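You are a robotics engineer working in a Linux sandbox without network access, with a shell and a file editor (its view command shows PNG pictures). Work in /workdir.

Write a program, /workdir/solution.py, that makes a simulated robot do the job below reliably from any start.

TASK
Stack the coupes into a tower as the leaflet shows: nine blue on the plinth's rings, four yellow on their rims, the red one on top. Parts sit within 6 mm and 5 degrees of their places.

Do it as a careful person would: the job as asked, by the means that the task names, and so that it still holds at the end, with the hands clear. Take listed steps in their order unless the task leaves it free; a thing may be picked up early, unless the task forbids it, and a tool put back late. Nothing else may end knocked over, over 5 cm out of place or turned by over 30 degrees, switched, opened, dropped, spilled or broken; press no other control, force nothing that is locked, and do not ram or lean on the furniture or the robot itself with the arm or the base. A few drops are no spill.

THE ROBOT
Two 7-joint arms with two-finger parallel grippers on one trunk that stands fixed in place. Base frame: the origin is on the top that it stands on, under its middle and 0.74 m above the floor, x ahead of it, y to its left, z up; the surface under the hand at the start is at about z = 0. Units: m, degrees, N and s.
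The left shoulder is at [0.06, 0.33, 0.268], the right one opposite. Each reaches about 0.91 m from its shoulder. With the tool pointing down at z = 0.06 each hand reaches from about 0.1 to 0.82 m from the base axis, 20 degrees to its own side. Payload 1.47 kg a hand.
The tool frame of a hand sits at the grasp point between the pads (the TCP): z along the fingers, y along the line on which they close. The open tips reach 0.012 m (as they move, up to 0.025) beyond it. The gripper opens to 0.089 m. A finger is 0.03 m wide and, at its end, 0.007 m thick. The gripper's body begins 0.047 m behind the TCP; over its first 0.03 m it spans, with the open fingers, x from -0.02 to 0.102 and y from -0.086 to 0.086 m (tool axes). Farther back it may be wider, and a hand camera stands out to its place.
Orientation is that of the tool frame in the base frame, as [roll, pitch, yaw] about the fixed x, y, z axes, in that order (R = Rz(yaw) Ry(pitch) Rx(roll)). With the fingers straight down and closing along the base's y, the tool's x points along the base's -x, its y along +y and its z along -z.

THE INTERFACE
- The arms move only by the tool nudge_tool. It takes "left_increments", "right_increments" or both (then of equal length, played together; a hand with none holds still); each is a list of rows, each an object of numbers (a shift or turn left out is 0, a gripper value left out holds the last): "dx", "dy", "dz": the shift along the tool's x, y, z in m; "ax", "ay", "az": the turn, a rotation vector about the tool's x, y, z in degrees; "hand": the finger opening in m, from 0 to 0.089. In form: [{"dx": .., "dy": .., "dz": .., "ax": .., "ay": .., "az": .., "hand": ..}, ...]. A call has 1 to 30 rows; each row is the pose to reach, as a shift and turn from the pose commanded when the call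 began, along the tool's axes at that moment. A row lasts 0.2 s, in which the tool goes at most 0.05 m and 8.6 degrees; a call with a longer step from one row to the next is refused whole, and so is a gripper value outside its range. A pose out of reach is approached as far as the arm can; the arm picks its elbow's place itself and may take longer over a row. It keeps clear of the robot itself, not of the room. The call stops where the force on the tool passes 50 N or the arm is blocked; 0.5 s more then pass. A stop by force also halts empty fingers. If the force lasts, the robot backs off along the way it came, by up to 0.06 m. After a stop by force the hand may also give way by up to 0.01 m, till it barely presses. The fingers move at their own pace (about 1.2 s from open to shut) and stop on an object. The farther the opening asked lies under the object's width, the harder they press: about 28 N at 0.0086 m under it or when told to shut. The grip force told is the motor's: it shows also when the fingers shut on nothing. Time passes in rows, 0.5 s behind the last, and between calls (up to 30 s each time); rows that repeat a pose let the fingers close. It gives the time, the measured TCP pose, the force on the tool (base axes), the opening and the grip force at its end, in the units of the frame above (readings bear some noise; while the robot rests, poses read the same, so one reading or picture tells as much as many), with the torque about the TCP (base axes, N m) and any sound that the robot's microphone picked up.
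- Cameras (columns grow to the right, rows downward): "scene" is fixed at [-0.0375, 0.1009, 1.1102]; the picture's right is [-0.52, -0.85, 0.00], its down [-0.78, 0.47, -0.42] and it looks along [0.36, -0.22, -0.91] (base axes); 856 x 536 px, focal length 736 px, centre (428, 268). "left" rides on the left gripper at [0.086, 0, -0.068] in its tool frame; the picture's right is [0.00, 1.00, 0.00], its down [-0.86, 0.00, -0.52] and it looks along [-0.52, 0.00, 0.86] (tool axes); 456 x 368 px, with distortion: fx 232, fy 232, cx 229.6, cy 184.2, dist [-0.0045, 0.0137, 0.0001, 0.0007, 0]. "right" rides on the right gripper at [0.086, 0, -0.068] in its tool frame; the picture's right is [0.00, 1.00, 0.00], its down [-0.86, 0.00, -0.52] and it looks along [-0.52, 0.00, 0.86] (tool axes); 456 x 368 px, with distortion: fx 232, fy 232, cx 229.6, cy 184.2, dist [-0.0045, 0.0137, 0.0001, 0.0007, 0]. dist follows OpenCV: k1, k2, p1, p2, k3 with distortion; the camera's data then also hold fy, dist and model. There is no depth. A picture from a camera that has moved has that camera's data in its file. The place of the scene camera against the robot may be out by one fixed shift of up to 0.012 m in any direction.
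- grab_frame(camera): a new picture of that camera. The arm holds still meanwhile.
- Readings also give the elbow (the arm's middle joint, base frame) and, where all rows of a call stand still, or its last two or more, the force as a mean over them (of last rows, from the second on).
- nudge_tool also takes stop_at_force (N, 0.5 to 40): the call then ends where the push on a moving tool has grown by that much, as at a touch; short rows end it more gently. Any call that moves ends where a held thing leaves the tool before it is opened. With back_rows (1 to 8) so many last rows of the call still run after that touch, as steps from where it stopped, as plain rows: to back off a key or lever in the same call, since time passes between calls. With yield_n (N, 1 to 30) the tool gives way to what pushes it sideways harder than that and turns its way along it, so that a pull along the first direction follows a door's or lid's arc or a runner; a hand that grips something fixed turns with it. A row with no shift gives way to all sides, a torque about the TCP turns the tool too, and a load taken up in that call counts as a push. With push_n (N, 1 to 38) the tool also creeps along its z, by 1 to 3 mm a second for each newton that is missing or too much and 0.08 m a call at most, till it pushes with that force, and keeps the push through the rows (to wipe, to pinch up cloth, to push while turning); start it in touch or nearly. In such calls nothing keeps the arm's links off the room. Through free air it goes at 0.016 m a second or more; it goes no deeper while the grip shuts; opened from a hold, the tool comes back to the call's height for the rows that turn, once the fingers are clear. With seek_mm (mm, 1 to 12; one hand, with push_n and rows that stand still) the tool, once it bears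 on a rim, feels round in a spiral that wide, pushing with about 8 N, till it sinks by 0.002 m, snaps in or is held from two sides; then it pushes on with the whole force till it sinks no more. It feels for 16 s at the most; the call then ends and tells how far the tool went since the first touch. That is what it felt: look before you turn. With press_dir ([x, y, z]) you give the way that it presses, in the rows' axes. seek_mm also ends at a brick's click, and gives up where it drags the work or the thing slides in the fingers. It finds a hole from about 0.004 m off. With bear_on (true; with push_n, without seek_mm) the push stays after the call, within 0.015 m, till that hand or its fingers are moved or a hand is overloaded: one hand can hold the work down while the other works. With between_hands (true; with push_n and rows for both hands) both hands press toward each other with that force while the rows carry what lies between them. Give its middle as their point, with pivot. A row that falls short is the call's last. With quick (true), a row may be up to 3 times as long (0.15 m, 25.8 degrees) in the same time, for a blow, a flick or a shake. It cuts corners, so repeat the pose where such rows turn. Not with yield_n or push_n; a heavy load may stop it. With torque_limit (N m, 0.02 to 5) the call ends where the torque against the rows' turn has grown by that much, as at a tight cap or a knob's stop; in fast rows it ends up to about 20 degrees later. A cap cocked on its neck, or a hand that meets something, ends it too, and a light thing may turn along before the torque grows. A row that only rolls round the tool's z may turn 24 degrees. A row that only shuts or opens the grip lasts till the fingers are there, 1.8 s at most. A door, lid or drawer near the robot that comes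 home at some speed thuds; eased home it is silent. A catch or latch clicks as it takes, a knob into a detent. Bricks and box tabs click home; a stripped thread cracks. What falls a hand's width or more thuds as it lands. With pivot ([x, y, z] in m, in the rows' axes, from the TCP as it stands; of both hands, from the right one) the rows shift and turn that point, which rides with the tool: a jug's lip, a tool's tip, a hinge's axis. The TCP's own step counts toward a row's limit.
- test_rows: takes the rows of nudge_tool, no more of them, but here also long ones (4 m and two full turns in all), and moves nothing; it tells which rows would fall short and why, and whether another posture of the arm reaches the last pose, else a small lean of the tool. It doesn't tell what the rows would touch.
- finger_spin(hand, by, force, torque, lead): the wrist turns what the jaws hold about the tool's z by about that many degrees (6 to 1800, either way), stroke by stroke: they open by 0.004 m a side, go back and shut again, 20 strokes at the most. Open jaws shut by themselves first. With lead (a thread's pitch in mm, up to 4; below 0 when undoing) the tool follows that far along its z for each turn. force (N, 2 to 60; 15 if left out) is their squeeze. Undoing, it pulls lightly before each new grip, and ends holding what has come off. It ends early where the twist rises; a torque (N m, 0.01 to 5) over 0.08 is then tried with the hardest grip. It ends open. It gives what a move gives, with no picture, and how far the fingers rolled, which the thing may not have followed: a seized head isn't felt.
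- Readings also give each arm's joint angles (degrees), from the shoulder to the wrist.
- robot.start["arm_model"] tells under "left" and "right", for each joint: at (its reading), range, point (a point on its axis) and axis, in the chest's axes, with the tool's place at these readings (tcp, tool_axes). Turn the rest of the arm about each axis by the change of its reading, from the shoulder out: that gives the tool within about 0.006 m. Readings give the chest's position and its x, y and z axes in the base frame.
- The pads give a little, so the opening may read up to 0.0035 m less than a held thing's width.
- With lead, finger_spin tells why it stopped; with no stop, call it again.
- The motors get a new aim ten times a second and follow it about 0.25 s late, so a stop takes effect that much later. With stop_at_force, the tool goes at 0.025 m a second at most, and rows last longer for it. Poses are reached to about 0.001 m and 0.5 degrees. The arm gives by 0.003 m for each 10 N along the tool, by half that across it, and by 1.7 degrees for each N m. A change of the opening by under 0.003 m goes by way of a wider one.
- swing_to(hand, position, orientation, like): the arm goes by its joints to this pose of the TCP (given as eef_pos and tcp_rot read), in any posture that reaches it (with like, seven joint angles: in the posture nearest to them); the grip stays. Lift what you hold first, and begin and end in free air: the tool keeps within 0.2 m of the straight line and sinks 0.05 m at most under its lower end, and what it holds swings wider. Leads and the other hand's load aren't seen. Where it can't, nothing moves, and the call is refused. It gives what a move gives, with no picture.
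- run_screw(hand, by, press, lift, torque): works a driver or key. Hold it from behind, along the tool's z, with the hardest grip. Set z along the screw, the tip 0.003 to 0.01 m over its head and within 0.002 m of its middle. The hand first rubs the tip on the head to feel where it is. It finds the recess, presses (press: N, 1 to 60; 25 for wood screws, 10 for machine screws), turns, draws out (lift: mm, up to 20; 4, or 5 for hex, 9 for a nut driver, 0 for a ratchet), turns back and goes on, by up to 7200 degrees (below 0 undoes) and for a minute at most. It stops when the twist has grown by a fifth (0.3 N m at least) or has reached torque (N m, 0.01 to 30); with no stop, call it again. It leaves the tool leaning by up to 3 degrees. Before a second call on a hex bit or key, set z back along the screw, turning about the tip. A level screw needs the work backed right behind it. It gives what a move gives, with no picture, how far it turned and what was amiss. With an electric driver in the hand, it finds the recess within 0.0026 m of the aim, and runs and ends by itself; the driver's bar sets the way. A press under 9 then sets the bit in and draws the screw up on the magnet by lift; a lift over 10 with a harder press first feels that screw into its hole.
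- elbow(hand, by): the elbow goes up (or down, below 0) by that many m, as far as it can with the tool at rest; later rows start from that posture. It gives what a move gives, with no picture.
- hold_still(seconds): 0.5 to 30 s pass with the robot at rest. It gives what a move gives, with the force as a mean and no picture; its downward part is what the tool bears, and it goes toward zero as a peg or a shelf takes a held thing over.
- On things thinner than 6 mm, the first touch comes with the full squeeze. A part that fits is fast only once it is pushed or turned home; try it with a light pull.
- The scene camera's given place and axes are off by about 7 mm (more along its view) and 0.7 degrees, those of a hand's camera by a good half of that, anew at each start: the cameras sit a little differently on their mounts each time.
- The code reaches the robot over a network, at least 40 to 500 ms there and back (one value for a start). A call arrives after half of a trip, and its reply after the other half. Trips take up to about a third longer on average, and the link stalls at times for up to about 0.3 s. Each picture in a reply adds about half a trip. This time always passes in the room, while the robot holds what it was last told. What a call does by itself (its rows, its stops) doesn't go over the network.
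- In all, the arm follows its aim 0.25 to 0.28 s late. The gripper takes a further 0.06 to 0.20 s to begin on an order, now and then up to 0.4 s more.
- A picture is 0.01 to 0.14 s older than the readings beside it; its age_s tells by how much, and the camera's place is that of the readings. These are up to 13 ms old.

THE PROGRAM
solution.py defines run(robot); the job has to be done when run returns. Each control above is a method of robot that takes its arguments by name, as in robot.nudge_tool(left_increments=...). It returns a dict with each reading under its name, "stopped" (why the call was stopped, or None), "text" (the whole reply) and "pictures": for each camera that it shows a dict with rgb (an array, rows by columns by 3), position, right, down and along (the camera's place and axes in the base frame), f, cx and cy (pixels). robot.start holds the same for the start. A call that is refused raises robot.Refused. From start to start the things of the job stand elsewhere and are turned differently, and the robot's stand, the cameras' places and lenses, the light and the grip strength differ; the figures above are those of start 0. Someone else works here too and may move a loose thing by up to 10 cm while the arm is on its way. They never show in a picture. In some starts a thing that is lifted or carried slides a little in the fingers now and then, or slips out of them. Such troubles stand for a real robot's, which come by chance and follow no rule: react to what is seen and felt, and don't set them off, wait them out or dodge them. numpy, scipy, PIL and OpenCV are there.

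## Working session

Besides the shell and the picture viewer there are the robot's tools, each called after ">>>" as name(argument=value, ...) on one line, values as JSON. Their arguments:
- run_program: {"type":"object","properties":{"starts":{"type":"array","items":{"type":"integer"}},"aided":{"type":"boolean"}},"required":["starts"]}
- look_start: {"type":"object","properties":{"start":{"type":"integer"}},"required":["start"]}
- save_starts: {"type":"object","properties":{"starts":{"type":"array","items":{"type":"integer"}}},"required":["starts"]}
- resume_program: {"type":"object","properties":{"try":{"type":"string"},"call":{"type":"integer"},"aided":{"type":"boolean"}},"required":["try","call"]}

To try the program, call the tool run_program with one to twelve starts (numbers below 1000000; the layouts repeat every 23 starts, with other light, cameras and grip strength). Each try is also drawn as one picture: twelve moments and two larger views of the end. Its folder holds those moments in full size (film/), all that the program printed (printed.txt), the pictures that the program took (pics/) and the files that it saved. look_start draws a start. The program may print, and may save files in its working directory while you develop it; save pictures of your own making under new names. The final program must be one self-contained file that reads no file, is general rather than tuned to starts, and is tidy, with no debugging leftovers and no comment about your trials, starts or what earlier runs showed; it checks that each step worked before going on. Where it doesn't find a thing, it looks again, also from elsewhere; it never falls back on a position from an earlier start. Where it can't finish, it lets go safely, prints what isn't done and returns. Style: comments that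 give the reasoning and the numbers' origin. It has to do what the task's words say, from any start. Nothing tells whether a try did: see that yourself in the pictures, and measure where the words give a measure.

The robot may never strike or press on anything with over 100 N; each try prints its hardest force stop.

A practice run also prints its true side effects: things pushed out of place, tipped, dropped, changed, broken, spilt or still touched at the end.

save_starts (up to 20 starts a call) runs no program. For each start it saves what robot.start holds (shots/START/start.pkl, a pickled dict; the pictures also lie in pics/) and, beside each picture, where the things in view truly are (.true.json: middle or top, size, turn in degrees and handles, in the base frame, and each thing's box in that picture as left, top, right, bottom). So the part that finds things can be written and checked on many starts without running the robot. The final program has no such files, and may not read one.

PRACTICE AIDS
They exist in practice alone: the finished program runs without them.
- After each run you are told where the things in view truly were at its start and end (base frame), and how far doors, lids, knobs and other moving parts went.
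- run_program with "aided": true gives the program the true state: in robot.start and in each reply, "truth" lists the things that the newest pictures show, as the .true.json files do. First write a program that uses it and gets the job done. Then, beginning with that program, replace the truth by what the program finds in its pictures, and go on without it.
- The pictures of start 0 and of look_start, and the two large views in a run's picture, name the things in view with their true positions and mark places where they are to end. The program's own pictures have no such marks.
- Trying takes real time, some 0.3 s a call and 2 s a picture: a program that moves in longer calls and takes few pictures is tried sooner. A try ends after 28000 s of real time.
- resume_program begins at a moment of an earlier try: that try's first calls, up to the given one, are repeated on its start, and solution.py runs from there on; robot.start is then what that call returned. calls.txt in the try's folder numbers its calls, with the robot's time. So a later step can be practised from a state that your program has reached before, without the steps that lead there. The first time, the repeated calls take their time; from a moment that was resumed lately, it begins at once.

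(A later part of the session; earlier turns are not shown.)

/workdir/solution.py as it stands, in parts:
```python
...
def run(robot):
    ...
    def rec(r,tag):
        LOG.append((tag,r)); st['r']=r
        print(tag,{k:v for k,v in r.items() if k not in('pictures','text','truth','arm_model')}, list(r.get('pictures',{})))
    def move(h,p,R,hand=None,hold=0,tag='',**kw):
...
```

View /workdir/dev/z.png

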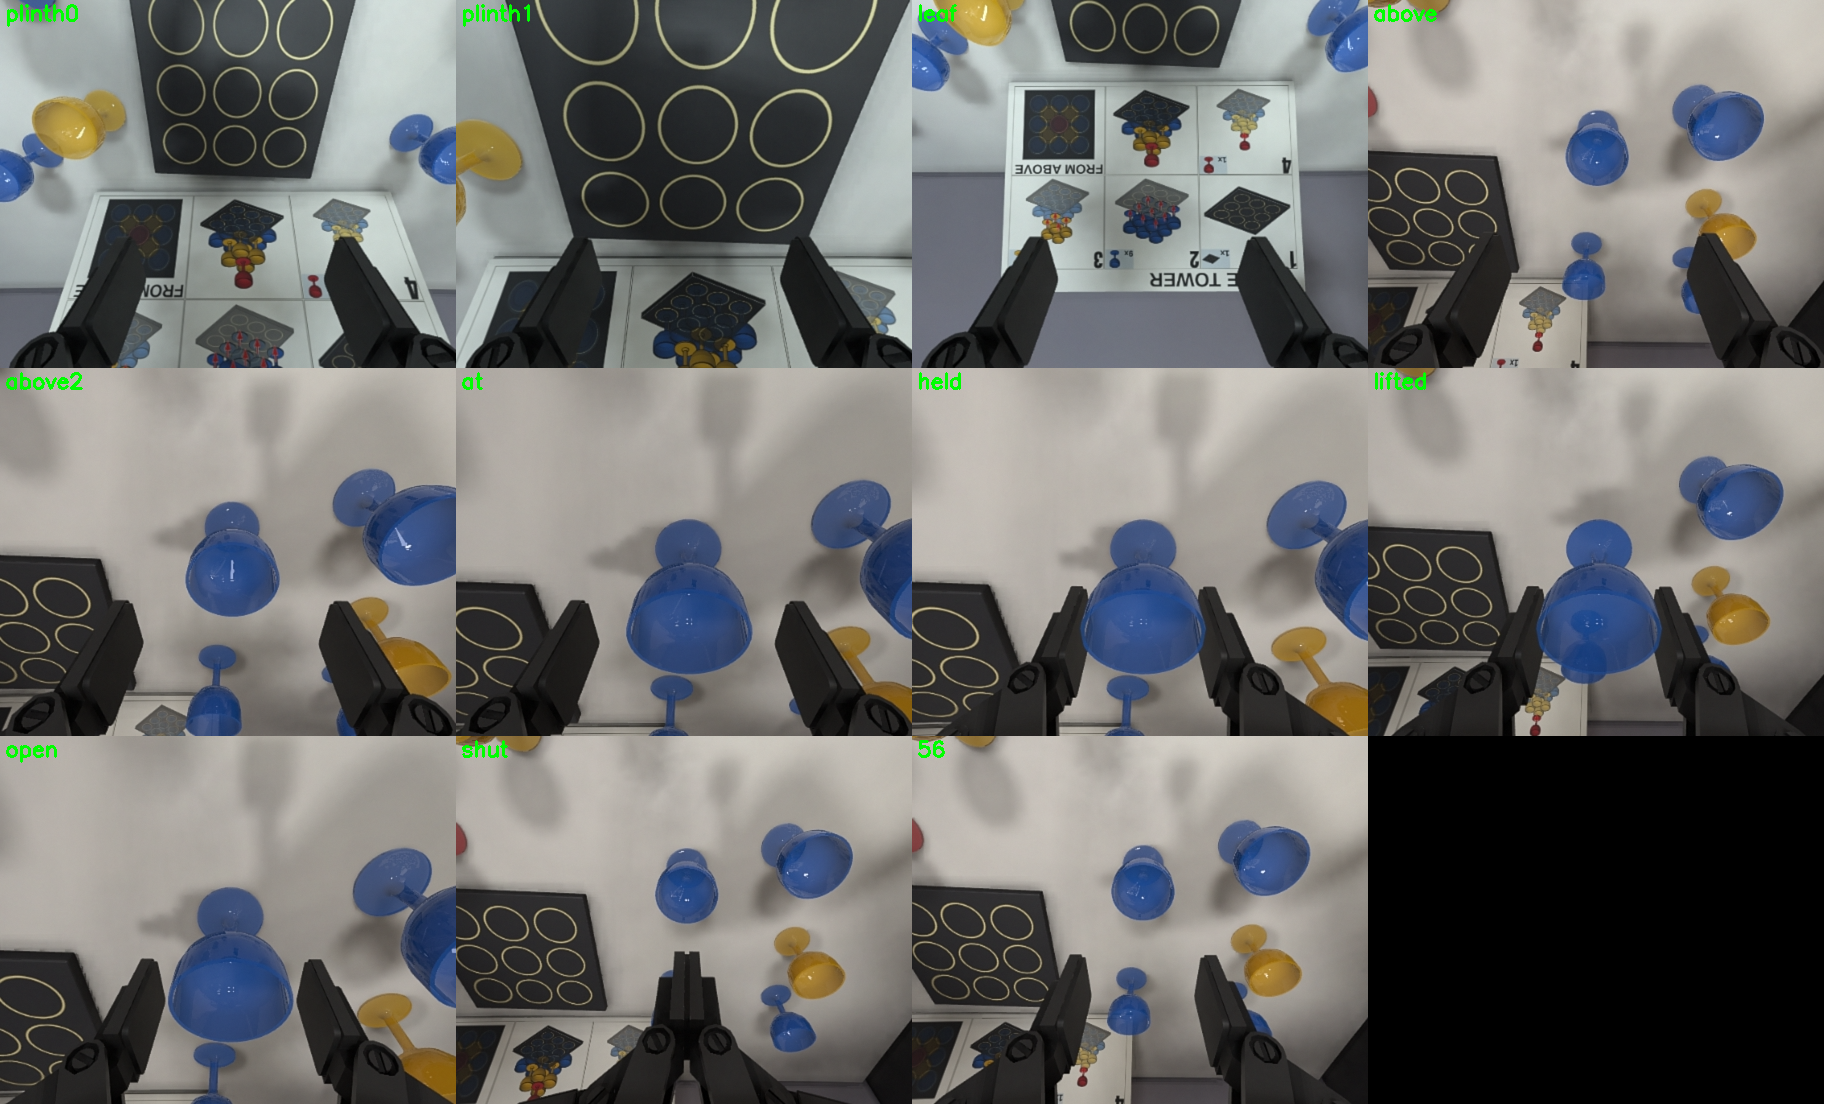

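```bash
cd /workdir; cat > dev/c.py <<'E'
import pickle,glob,cv2,numpy as np,json
from scipy.optimize import least_squares
from scipy.spatial.transform import Rotation as Rot
def K(p): return np.array([[p['f'],0,p['cx']],[0,p.get('fy',p['f']),p['cy']],[0,0,1.]])
def D(p): return np.array(p.get('dist',np.zeros(5)),float)
def Rc(p): return np.array([p['right'],p['down'],p['along']],float)
def proj(p,X):
    q=(np.asarray(X,float)-p['position'])@Rc(p).T
    return cv2.projectPoints(q.reshape(-1,3),np.zeros(3),np.zeros(3),K(p),D(p))[0].reshape(-1,2)
def rays(p,uv):
    n=cv2.undistortPoints(np.asarray(uv,float).reshape(-1,1,2),K(p),D(p)).reshape(-1,2)
    return np.c_[n,np.ones(len(n))]@Rc(p)
def onplane(p,uv,z):
    d=rays(p,uv); return p['position']+d*((z-p['position'][2])/d[:,2])[:,None]
def start(s): return pickle.load(open(f'/workdir/shots/{s}/start.pkl','rb'))
def truth(s):
    th={}
    for c in ('scene','left','right'):
        for t in json.load(open(f'/workdir/shots/{s}/pics/000_{c}.true.json'))['things']:
            th[(t['name'],tuple(t['centre']))]=t
    return list(th.values())
def grid(ims,n):
    ims=list(ims)
    while len(ims)%n: ims.append(ims[0]*0)
    return np.vstack([np.hstack(ims[i:i+n]) for i in range(0,len(ims),n)])
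E
cd dev; python3 - <<'E'
from c import *
# top-down rectification of scene pictures, centred on leaflet
ims=[]
for s in (0,1,3,4,6,8,11,13):
    p=start(s)['pictures']['scene']
    xs=np.arange(0.9,-0.3,-0.0025); ys=np.arange(1.0,-1.1,-0.0025)
    X,Y=np.meshgrid(xs,ys,indexing='ij')
    uv=proj(p,np.c_[X.ravel(),Y.ravel(),0*X.ravel()]).reshape(*X.shape,2).astype('f4')
    im=cv2.remap(p['rgb'][:,:,::-1],uv[...,0],uv[...,1],cv2.INTER_LINEAR)
    for v in np.arange(-1.0,1.01,0.2):
        c=int((1.0-v)/0.0025); cv2.line(im,(c,0),(c,480),(0,200,0),1); cv2.putText(im,'%.1f'%v,(c,12),0,.45,(0,255,255),1)
    for v in np.arange(-.2,.81,0.2):
        c=int((0.9-v)/0.0025); cv2.line(im,(0,c),(900,c),(0,200,0),1); cv2.putText(im,'%.1f'%v,(0,c),0,.45,(0,255,255),1)
    cv2.putText(im,str(s),(40,60),0,1.2,(0,255,0),2)
    ims.append(im)
cv2.imwrite('z.png',grid(ims,2))
L=pickle.load(open('../runs/004_start0/log.pkl','rb'))
P={t:r['pictures'] for t,r in L if r.get('pictures') and 'scene' not in r['pictures']}
for t in ('plinth0','plinth1'):
    p=P[t]['right']; g=p['rgb'].astype(float)
    m=(g[...,0]+g[...,1]-2*g[...,2]>30)&(g[...,0]>100)
    v,u=np.nonzero(m); X=onplane(p,np.c_[u,v],0.012)[:,:2]
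    X=X[(np.abs(X-[.379,-.195])<0.095).all(1)]
    def res(a):
        c,s=np.cos(a[2]),np.sin(a[2]); q=(X-a[:2])@np.array([[c,-s],[s,c]])
        q=q-np.clip(np.round(q/a[3]),-1,1)*a[3]
        return np.linalg.norm(q,axis=1)-a[4]
    r=least_squares(res,[.379,-.195,-.03,.06,.024],loss='soft_l1',f_scale=.001); print(r.x,np.degrees(r.x[2]),r.fun.std())
E
```

```text
[ 0.38124288 -0.19158332 -0.0365932   0.06267684  0.02595664] -2.0966362049980227 0.0007145257046883929
[ 0.38120302 -0.19147233 -0.03799719  0.06337855  0.02624755] -2.1770785062286926 0.0006154571105554047
```

View /workdir/dev/z.png

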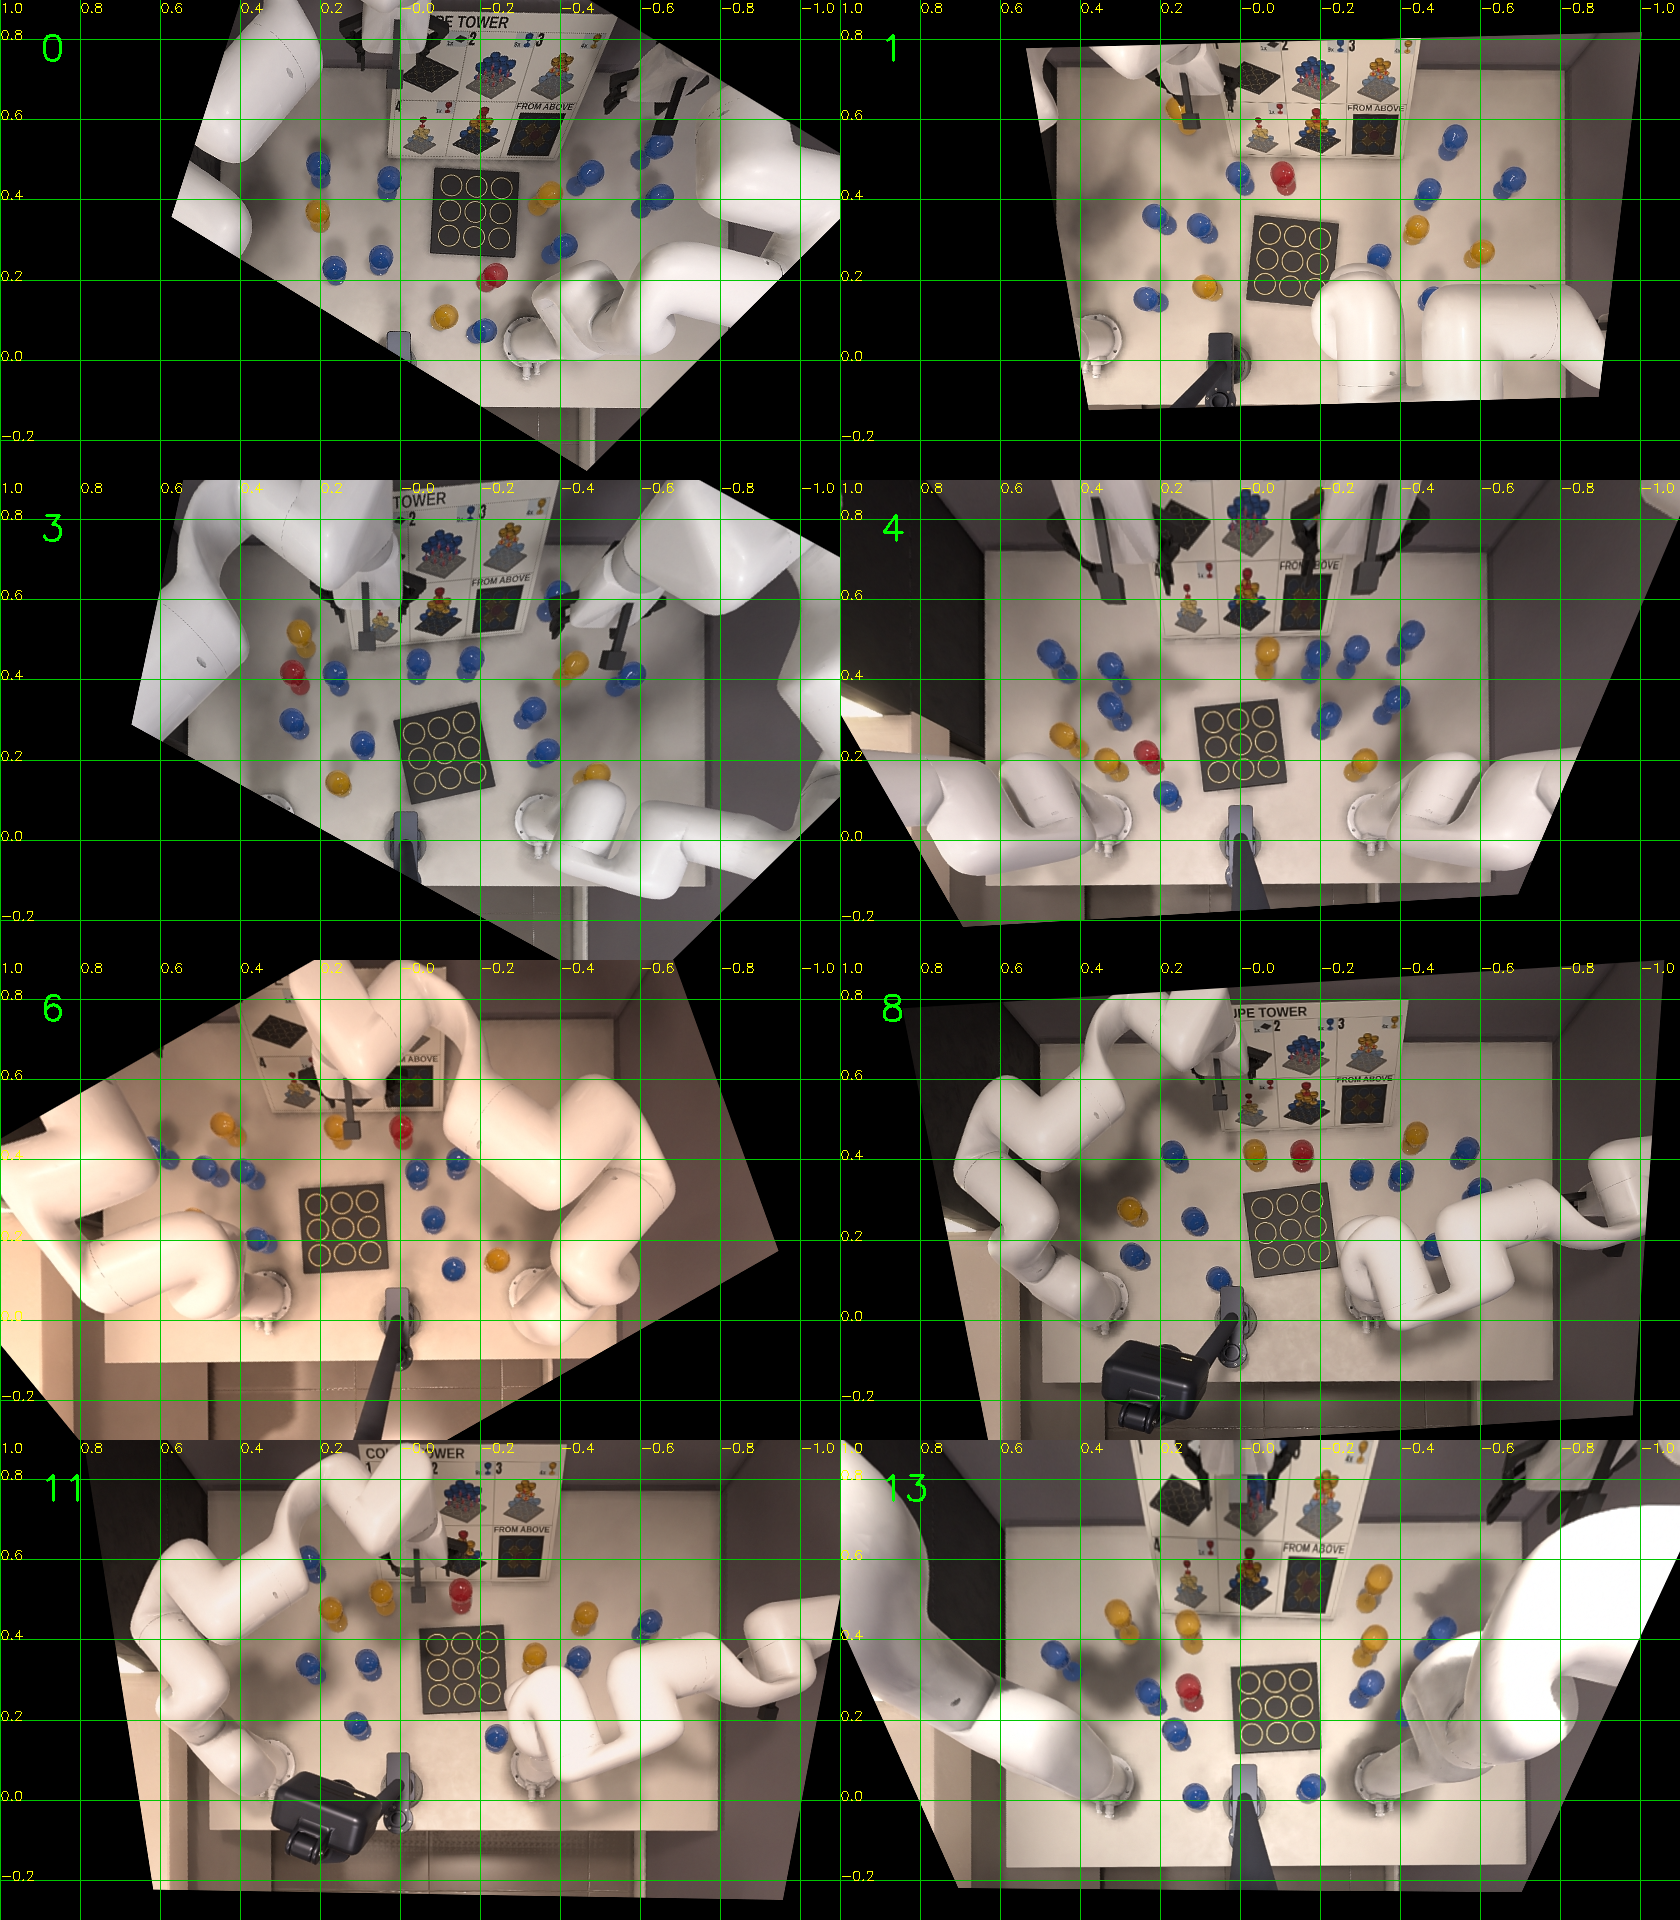

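>>> save_starts(starts=[23,24,25,26,27,28,29,30,31,32,33,34,35,36,37,38,39,40,41,42])

```text
shots/23: start.pkl, pics/000_scene.true.json, pics/000_right.true.json, pics/000_left.true.json
shots/24: start.pkl, pics/000_scene.true.json, pics/000_right.true.json, pics/000_left.true.json
shots/25: start.pkl, pics/000_scene.true.json, pics/000_right.true.json, pics/000_left.true.json
shots/26: start.pkl, pics/000_scene.true.json, pics/000_right.true.json, pics/000_left.true.json
shots/27: start.pkl, pics/000_scene.true.json, pics/000_right.true.json, pics/000_left.true.json
shots/28: start.pkl, pics/000_scene.true.json, pics/000_right.true.json, pics/000_left.true.json
shots/29: start.pkl, pics/000_scene.true.json, pics/000_right.true.json, pics/000_left.true.json
shots/30: start.pkl, pics/000_scene.true.json, pics/000_right.true.json, pics/000_left.true.json
shots/31: start.pkl, pics/000_scene.true.json, pics/000_right.true.json, pics/000_left.true.json
shots/32: start.pkl, pics/000_scene.true.json, pics/000_right.true.json, pics/000_left.true.json
shots/33: start.pkl, pics/000_scene.true.json, pics/000_right.true.json, pics/000_left.true.json
shots/34: start.pkl, pics/000_scene.true.json, pics/000_right.true.json, pics/000_left.true.json
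shots/35: start.pkl, pics/000_scene.true.json, pics/000_right.true.json, pics/000_left.true.json
shots/36: start.pkl, pics/000_scene.true.json, pics/000_right.true.json, pics/000_left.true.json
shots/37: start.pkl, pics/000_scene.true.json, pics/000_right.true.json, pics/000_left.true.json
shots/38: start.pkl, pics/000_scene.true.json, pics/000_right.true.json, pics/000_left.true.json
shots/39: start.pkl, pics/000_scene.true.json, pics/000_right.true.json, pics/000_left.true.json
shots/40: start.pkl, pics/000_scene.true.json, pics/000_right.true.json, pics/000_left.true.json
shots/41: start.pkl, pics/000_scene.true.json, pics/000_right.true.json, pics/000_left.true.json
shots/42: start.pkl, pics/000_scene.true.json, pics/000_right.true.json, pics/000_left.true.json
```

>>> save_starts(starts=[43,44,45,46,47,48,49,50,51,52,53,54,55,56,57,58,59,60,61,62])

```text
shots/43: start.pkl, pics/000_scene.true.json, pics/000_right.true.json, pics/000_left.true.json
shots/44: start.pkl, pics/000_scene.true.json, pics/000_right.true.json, pics/000_left.true.json
shots/45: start.pkl, pics/000_scene.true.json, pics/000_right.true.json, pics/000_left.true.json
shots/46: start.pkl, pics/000_scene.true.json, pics/000_right.true.json, pics/000_left.true.json
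shots/47: start.pkl, pics/000_scene.true.json, pics/000_right.true.json, pics/000_left.true.json
shots/48: start.pkl, pics/000_scene.true.json, pics/000_right.true.json, pics/000_left.true.json
shots/49: start.pkl, pics/000_scene.true.json, pics/000_right.true.json, pics/000_left.true.json
shots/50: start.pkl, pics/000_scene.true.json, pics/000_right.true.json, pics/000_left.true.json
shots/51: start.pkl, pics/000_scene.true.json, pics/000_right.true.json, pics/000_left.true.json
shots/52: start.pkl, pics/000_scene.true.json, pics/000_right.true.json, pics/000_left.true.json
shots/53: start.pkl, pics/000_scene.true.json, pics/000_right.true.json, pics/000_left.true.json
shots/54: start.pkl, pics/000_scene.true.json, pics/000_right.true.json, pics/000_left.true.json
shots/55: start.pkl, pics/000_scene.true.json, pics/000_right.true.json, pics/000_left.true.json
shots/56: start.pkl, pics/000_scene.true.json, pics/000_right.true.json, pics/000_left.true.json
shots/57: start.pkl, pics/000_scene.true.json, pics/000_right.true.json, pics/000_left.true.json
shots/58: start.pkl, pics/000_scene.true.json, pics/000_right.true.json, pics/000_left.true.json
shots/59: start.pkl, pics/000_scene.true.json, pics/000_right.true.json, pics/000_left.true.json
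shots/60: start.pkl, pics/000_scene.true.json, pics/000_right.true.json, pics/000_left.true.json
shots/61: start.pkl, pics/000_scene.true.json, pics/000_right.true.json, pics/000_left.true.json
shots/62: start.pkl, pics/000_scene.true.json, pics/000_right.true.json, pics/000_left.true.json
```

```bash
cd /workdir/dev; python3 - <<'E'
from c import *
ims=[];hs=[]
for s in range(12,63):
    d=start(s)['pictures']
    im=cv2.resize(d['scene']['rgb'][:,:,::-1],(214,134),interpolation=cv2.INTER_AREA)
    h=cv2.resize(d['left']['rgb'][:,:,::-1],(166,134),interpolation=cv2.INTER_AREA)
    im=np.hstack([im,h]); cv2.putText(im,str(s),(3,18),0,.6,(0,255,0),2); ims.append(im)
cv2.imwrite('z.png',grid(ims,5))
print([ (t['centre'],t['yaw']) for s in (0,23,46) for t in truth(s) if 'plinth' in t['name']])
E
```

```text
[([0.379, -0.195, 0.006], -2.0), ([0.379, -0.195, 0.006], -2.0), ([0.379, -0.195, 0.006], -2.0)]
```

View /workdir/dev/z.png

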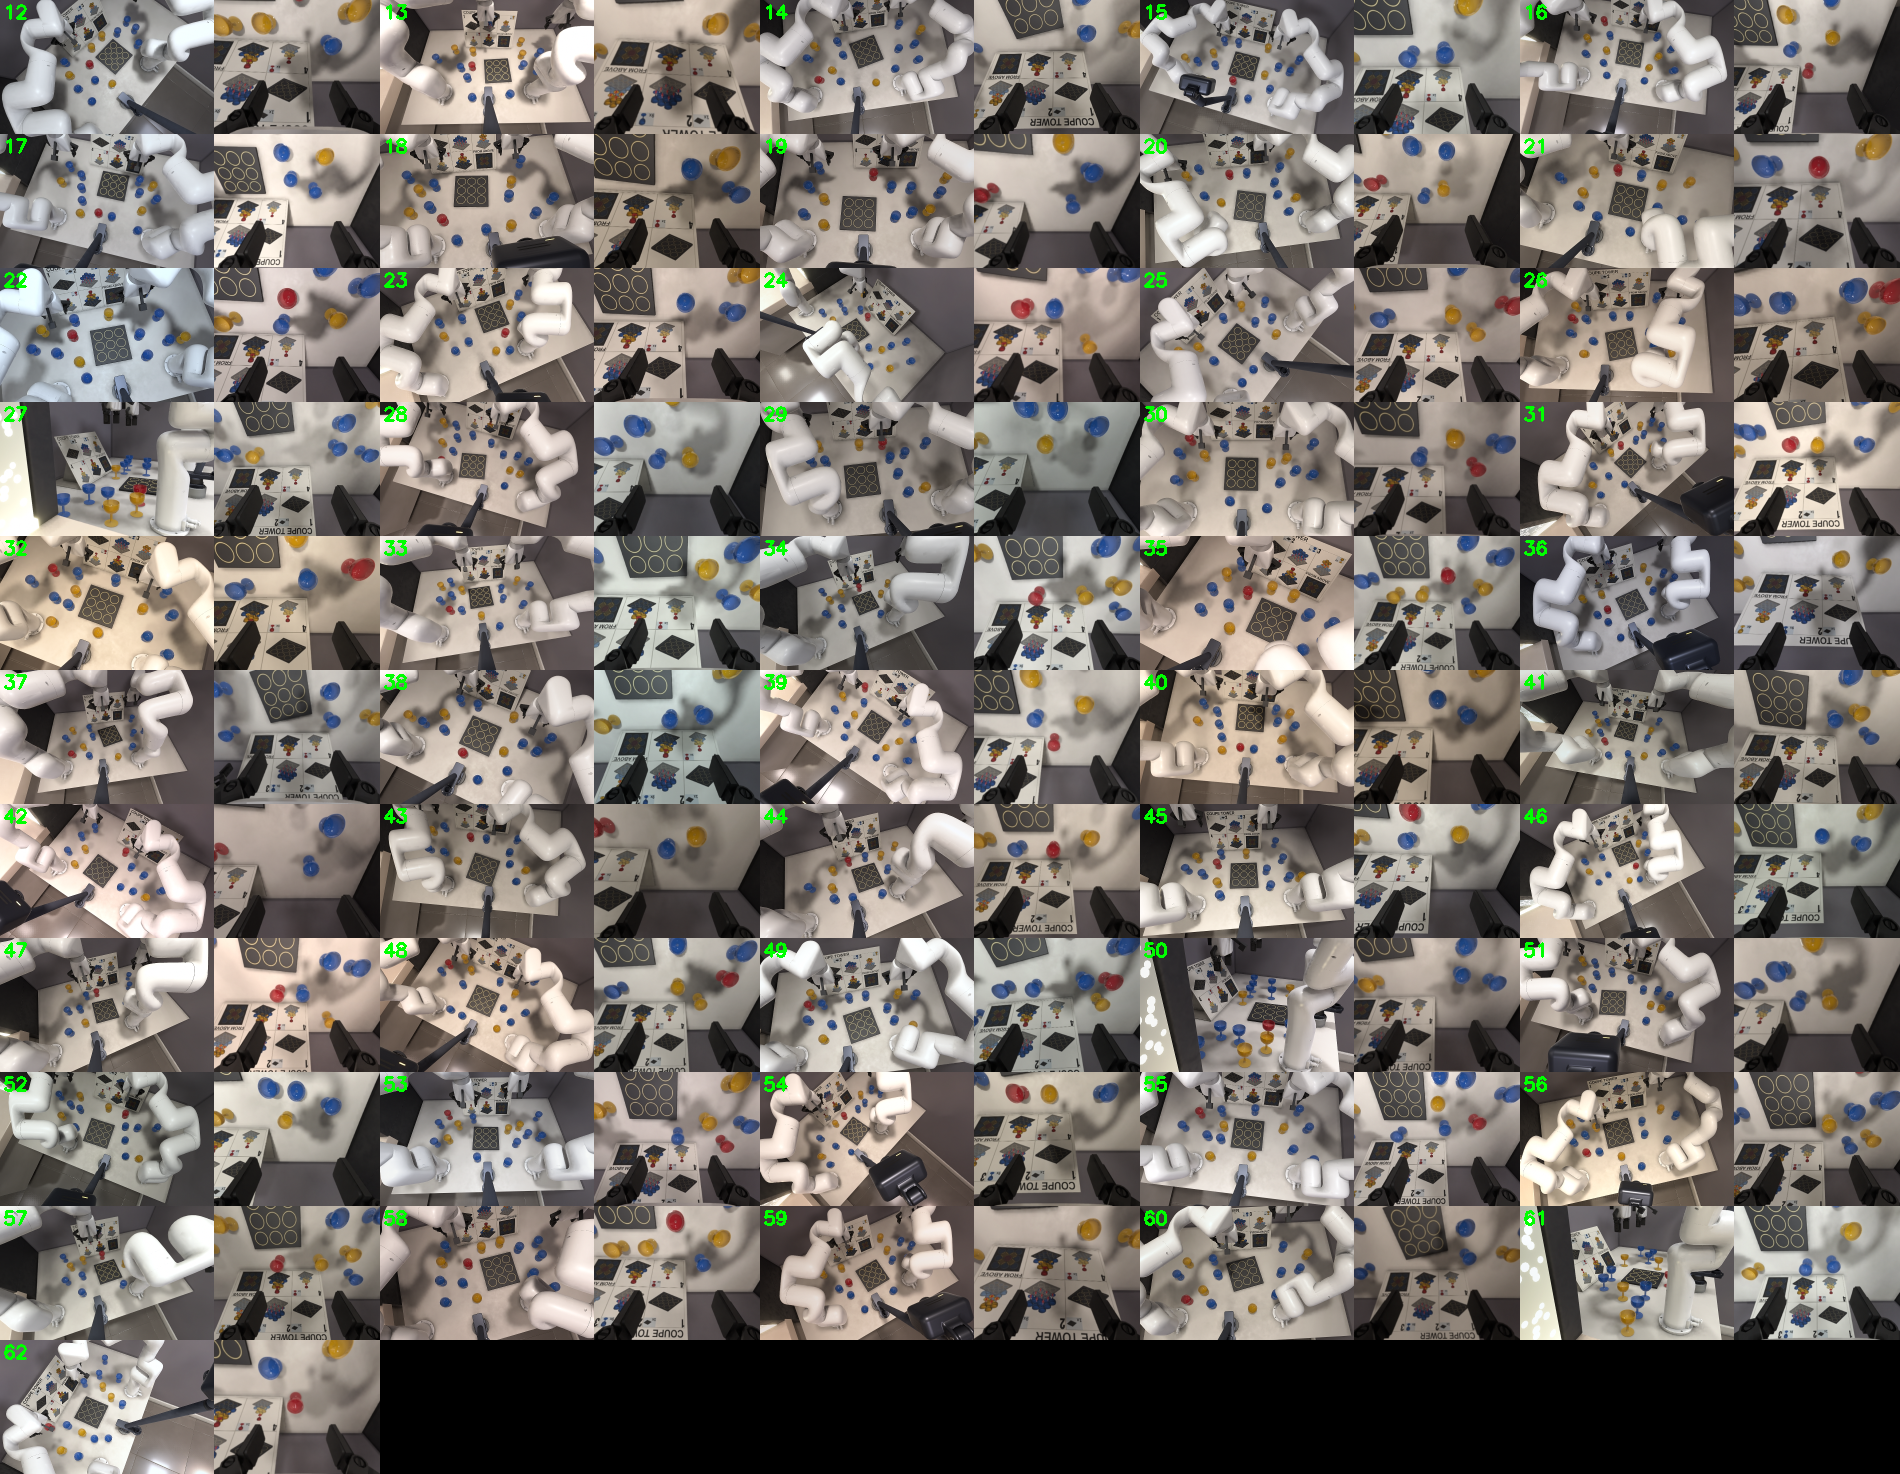

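```bash
cd /workdir; cat > solution.py <<'E'
import numpy as np, pickle
from scipy.spatial.transform import Rotation as Rot
LOG=[]
def down(yaw, pitch=0):
    return Rot.from_euler('z',yaw,degrees=True)*Rot.from_euler('y',-pitch,degrees=True)*Rot.from_matrix(np.diag([-1.,1,-1]))
def run(robot):
    st={'r':robot.start}
    cmd={h:(np.array(robot.start[h+'_eef_pos']),Rot.from_euler('xyz',robot.start[h+'_tcp_rot'],degrees=True)) for h in('left','right')}
    def rec(r,tag):
        LOG.append((tag,r)); st['r']=r
    def mk(h,p,R,hand=None,hold=0,step=0.035):
        p0,R0=cmd[h]
        d=R0.inv().apply(np.array(p)-p0); a=(R0.inv()*R).as_rotvec(degrees=True)
        n=int(max(np.ceil(np.linalg.norm(d)/step),np.ceil(np.linalg.norm(a)/8),1))
        rows=[]
        for i in list(range(1,n+1))+[n]*hold:
            row=dict(zip(('dx','dy','dz','ax','ay','az'),map(float,list(d*i/n)+list(a*i/n))))
            if hand is not None: row['hand']=hand
            rows.append(row)
        return rows
    def move(h,p,R,hand=None,hold=0,tag='',step=0.035,**kw):
        rec(robot.nudge_tool(**{h+'_increments':mk(h,p,R,hand,hold,step)},**kw),tag)
        cmd[h]=(np.array(p),R); r=st['r']
        Rm=Rot.from_euler('xyz',r[h+'_tcp_rot'],degrees=True)
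        print(tag,r['t'],r['stopped'],np.round((r[h+'_eef_pos']-np.array(p))*1000,1),np.round((Rm*R.inv()).as_rotvec(degrees=True),2),r[h+'_joint angles'],r[h+'_elbow'])
    def grab(c,tag):
        r=robot.grab_frame(camera=c); LOG.append((tag,r))
    def test(h,p,R,tag):
        print('TEST',tag,robot.test_rows(**{h+'_increments':mk(h,p,R)})['text'])
    try:
        P=np.array([0.246,-0.003,0])
        move('left',[0.35,0.36,0.33],down(0),tag='park')
        move('right',[0.35,-0.14,0.33],down(80),tag='turn')
        for yaw,z in ((90,0.25),(180,0.25),(270,0.25),(360,0.25),(360,0.12),(270,0.12),(180,0.12),(90,0.12)):
            c,s=np.cos(np.radians(yaw)),np.sin(np.radians(yaw))
            move('right',P+[0.02*c,0.02*s,z],down(yaw),tag='cal',hold=2)
            grab('right','cal')
        for k in range(6):
            move('right',P+[0.001*k,0.02,0.12],down(90),tag='small',hold=k%2*3)
            grab('right','small')
        move('right',[0.3,-0.15,0.25],down(90),tag='up')
        move('right',[0.3,-0.15,0.25],down(180),tag='up')
        test('right',[0.06,-0.10,0.07],down(180),'near pole')
        test('right',[0.03,-0.07,0.07],down(180),'near pole2')
        test('right',[0.08,-0.2,0.07],down(180),'near base')
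        test('right',[0.12,-0.25,0.07],down(180),'near base2')
        test('right',[0.35,0.3,0.3],down(180),'other arm')
        test('right',[0.3,-0.15,0.25],down(350),'turn')
        C=np.array([t['centre'] for t in robot.start['truth'] if t['name']=='yellow coupe' and t['centre'][1]<-0.2][0]); print(C)
        move('right',[0.3,-0.15,0.25],down(270),tag='up')
        for pitch,d in ((0,0.0),(20,0.03),(40,0.05)):
            move('right',C+[0,d,0.075],down(270,pitch),tag='side',hold=2)
            grab('right','side')
        move('right',[0.3,-0.15,0.25],down(270),tag='up')
    finally:
        pickle.dump(LOG,open('log.pkl','wb'))
E
```

```text
(no output)
```

>>> run_program(starts=[4], aided=true)

```text
start 4: the program ran to its end; ended at 49 s after 46 calls; force stops 0; side effects: none; picture: runs/007_start4/film.png
truly, at the start (base frame, m): slate plinth middle [0.246, -0.003, 0.006], turned -84.0 degrees; blue coupe middle [0.309, 0.293, 0.039], turned -24.0 degrees; blue coupe middle [0.286, -0.205, 0.039], turned 10.0 degrees; blue coupe middle [0.428, -0.18, 0.039], turned 9.0 degrees; blue coupe middle [0.428, 0.427, 0.039], turned 138.0 degrees; blue coupe middle [0.439, -0.27, 0.039], turned -177.0 degrees; blue coupe middle [0.399, 0.293, 0.039], turned 88.0 degrees; blue coupe middle [0.324, -0.361, 0.039], turned 91.0 degrees; blue coupe middle [0.108, 0.168, 0.039], turned -42.0 degrees; blue coupe middle [0.472, -0.397, 0.039], turned 74.0 degrees; yellow coupe middle [0.241, 0.401, 0.039], turned 143.0 degrees; yellow coupe middle [0.181, -0.286, 0.039], turned 116.0 degrees; yellow coupe middle [0.183, 0.301, 0.039], turned 67.0 degrees; yellow coupe middle [0.435, -0.065, 0.039], turned 103.0 degrees; red coupe middle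 [0.2, 0.212, 0.039], turned -71.0 degrees; leaflet middle [0.614, -0.018, 0.133], turned -89.0 degrees
truly, at the end (base frame, m): slate plinth middle [0.246, -0.003, 0.006], turned -84.0 degrees; blue coupe middle [0.309, 0.293, 0.039], turned -24.0 degrees; blue coupe middle [0.286, -0.205, 0.039], turned 10.0 degrees; blue coupe middle [0.428, -0.18, 0.039], turned 9.0 degrees; blue coupe middle [0.428, 0.427, 0.039], turned 138.0 degrees; blue coupe middle [0.439, -0.27, 0.039], turned -177.0 degrees; blue coupe middle [0.399, 0.293, 0.039], turned 88.0 degrees; blue coupe middle [0.324, -0.361, 0.039], turned 91.0 degrees; blue coupe middle [0.108, 0.168, 0.039], turned -42.0 degrees; blue coupe middle [0.472, -0.397, 0.039], turned 74.0 degrees; yellow coupe middle [0.241, 0.401, 0.039], turned 143.0 degrees; yellow coupe middle [0.181, -0.286, 0.039], turned 116.0 degrees; yellow coupe middle [0.183, 0.301, 0.039], turned 67.0 degrees; yellow coupe middle [0.435, -0.065, 0.039], turned 103.0 degrees; red coupe middle [0.2, 0.212, 0.039], turned -71.0 degrees; leaflet middle [0.614, -0.018, 0.133], turned -89.0 degrees
2.1, 78.9] [0.2857, -0.4448, 0.4239]
small 24.4 None [-18.9 -36.5  55.3] [-1.000e-01  6.000e-02  1.178e+02] [143.0, -61.7, -66.4, 140.2, -54.7, 82.1, 78.8] [0.2857, -0.4448, 0.4239]
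small 26.0 None [-19.8 -35.3  55.4] [-1.000e-01  6.000e-02  1.178e+02] [143.2, -61.6, -66.6, 140.1, -54.7, 82.0, 78.9] [0.2871, -0.4405, 0.4277]
small 27.0 None [-20.9 -34.4  55.2] [-1.000e-01  6.000e-02  1.178e+02] [143.4, -61.5, -66.7, 139.9, -54.6, 81.9, 78.9] [0.2872, -0.438, 0.4281]
small 28.7 None [-22.2 -33.   55.1] [-1.000e-01  6.000e-02  1.178e+02] [143.7, -61.3, -66.9, 139.7, -54.6, 81.8, 78.9] [0.2898, -0.433, 0.4278]
small 29.7 None [-23.2 -33.   55.1] [-1.000e-01  6.000e-02  1.178e+02] [143.7, -61.3, -66.9, 139.7, -54.6, 81.8, 78.9] [0.2898, -0.433, 0.4278]
small 31.4 None [-25.5 -32.1  55.1] [-1.000e-01  6.000e-02  1.178e+02] [143.9, -61.1, -66.9, 139.7, -54.6, 81.7, 79.1] [0.286, -0.4373, 0.4315]
up 33.6 None [ 49.9 256.5  54.9] [2.000e-02 2.700e-01 1.179e+02] [173.8, -50.0, -81.6, 89.6, -49.6, 96.8, 61.1] [0.2809, -0.3035, 0.4644]
up 36.6 None [ 49.2 256.3  55.6] [ 4.000e-02 -1.600e-01  1.177e+02] [175.4, -57.5, -75.6, 89.3, -56.8, 102.3, -25.0] [0.3025, -0.2996, 0.4369]
TEST near pole every row is in reach
TEST near pole2 every row is in reach
TEST near base every row is in reach
TEST near base2 every row is in reach
TEST other arm right hand would fall short: row 13, 14 (row 13: the arm would meet the robot's body; short by 0.012 m and 0.0 degrees; no clear posture reaches the last pose from here; it does with the tool turned by [7.0, -13.0, 0.0] degrees about the base axes)
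TEST turn right hand would fall short: row 20, 21, 22 (row 20: joint 1, 7 at its end (1 is at the shoulder); short by 0.001 m and 4.0 degrees; another posture of the arm reaches the last pose)
[ 0.181 -0.286  0.039]
up 40.5 None [ 49.3 256.6  56.2] [  0.  -0. 118.] [175.4, -56.5, -76.5, 89.0, -55.8, 101.8, -115.8] [0.3025, -0.3001, 0.4373]
side 43.0 None [343.3 348.4  56.2] [  0.   -0.  117.8] [171.8, -68.9, -90.3, 81.5, -69.1, 92.8, -134.1] [0.3407, -0.3178, 0.3728]
side 44.8 None [317.  305.1  56.4] [-1.0000e-01  6.0000e-02  1.1767e+02] [153.7, -66.2, -86.0, 111.6, -83.8, 74.5, -119.6] [0.321, -0.3986, 0.3885]
side 46.7 None [299.4 277.   55.3] [-1.0000e-01  2.0000e-01  1.1777e+02] [143.1, -64.8, -85.7, 130.1, -107.9, 63.6, -102.0] [0.3025, -0.4458, 0.3998]
up 48.8 None [ 48.1 256.9  54.7] [ -0.49  -0.12 117.9 ] [174.9, -54.2, -78.2, 89.6, -54.0, 100.0, -116.5] [0.2889, -0.3002, 0.4483]
```

```bash
cd /workdir; cut -c1-700 $(ls -d runs/*_start4 | tail -1)/printed.txt | head -12;  grep TEST $(ls -d runs/*_start4 | tail -1)/printed.txt
```

```text
park 2.0 None [-0.1  0.6 -0.7] [-0.1 -0.   0. ] [48.9, -49.1, -34.7, 131.0, -25.4, 92.3, -156.6] [-0.0448, 0.4936, 0.4932]
turn 4.8 None [ 0.4  0.1 -0.3] [ 0.1  -0.02 -0.1 ] [129.5, -69.8, -48.5, 119.3, -49.3, 111.8, -175.1] [0.2591, -0.5078, 0.4026]
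cal 7.1 None [ 0.2  1.3 -0.4] [ 0.1  0.1 -0.1] [155.6, -65.1, -62.6, 123.9, -54.1, 96.3, -162.1] [0.3135, -0.3929, 0.4135]
cal 8.9 None [12.9 12.9 -0.3] [  0.22   0.36 -62.3 ] [175.0, -95.6, -49.9, 122.8, -70.8, 125.9, -175.5] [0.3566, -0.3128, 0.2747]
cal 9.9 None [-8.3 32.8  0. ] [-1.000e-01  4.000e-01 -1.523e+02] [175.0, -95.5, -49.9, 123.0, -70.6, 125.9, -175.3] [0.3594, -0.3171, 0.2743]
cal 10.9 None [-29.1  11.6  -0.1] [  0.31  -0.19 118.2 ] [175.0, -95.6, -49.8, 123.2, -70.5, 125.9, -175.6] [0.3553, -0.3146, 0.2709]
cal 12.3 None [-29.9  11.2  56.3] [ -0.12  -0.21 117.6 ] [175.3, -111.1, -53.6, 131.5, -82.9, 130.7, -175.3] [0.3471, -0.3086, 0.1922]
cal 16.0 None [16.7 22.9 55.8] [-4.300e-01 -2.000e-02  1.178e+02] [158.2, -87.5, -65.5, 131.5, -71.5, 106.7, -95.0] [0.3495, -0.3948, 0.3043]
cal 19.7 None [ 28.1 -24.2  55.3] [-6.000e-02 -1.000e-01  1.178e+02] [147.9, -78.3, -66.1, 137.4, -64.4, 96.7, -8.4] [0.3259, -0.4384, 0.3491]
cal 23.3 None [-18.9 -36.5  55.3] [-1.000e-01  6.000e-02  1.178e+02] [143.0, -61.7, -66.4, 140.2, -54.7, 82.1, 78.9] [0.2857, -0.4448, 0.4239]
small 24.4 None [-18.9 -36.5  55.3] [-1.000e-01  6.000e-02  1.178e+02] [143.0, -61.7, -66.4, 140.2, -54.7, 82.1, 78.8] [0.2857, -0.4448, 0.4239]
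small 26.0 None [-19.8 -35.3  55.4] [-1.000e-01  6.000e-02  1.178e+02] [143.2, -61.6, -66.6, 140.1, -54.7, 82.0, 78.9] [0.2871, -0.4405, 0.4277]
TEST near pole every row is in reach
TEST near pole2 every row is in reach
TEST near base every row is in reach
TEST near base2 every row is in reach
TEST other arm right hand would fall short: row 13, 14 (row 13: the arm would meet the robot's body; short by 0.012 m and 0.0 degrees; no clear posture reaches the last pose from here; it does with the tool turned by [7.0, -13.0, 0.0] degrees about the base axes)
TEST turn right hand would fall short: row 20, 21, 22 (row 20: joint 1, 7 at its end (1 is at the shoulder); short by 0.001 m and 4.0 degrees; another posture of the arm reaches the last pose)
```

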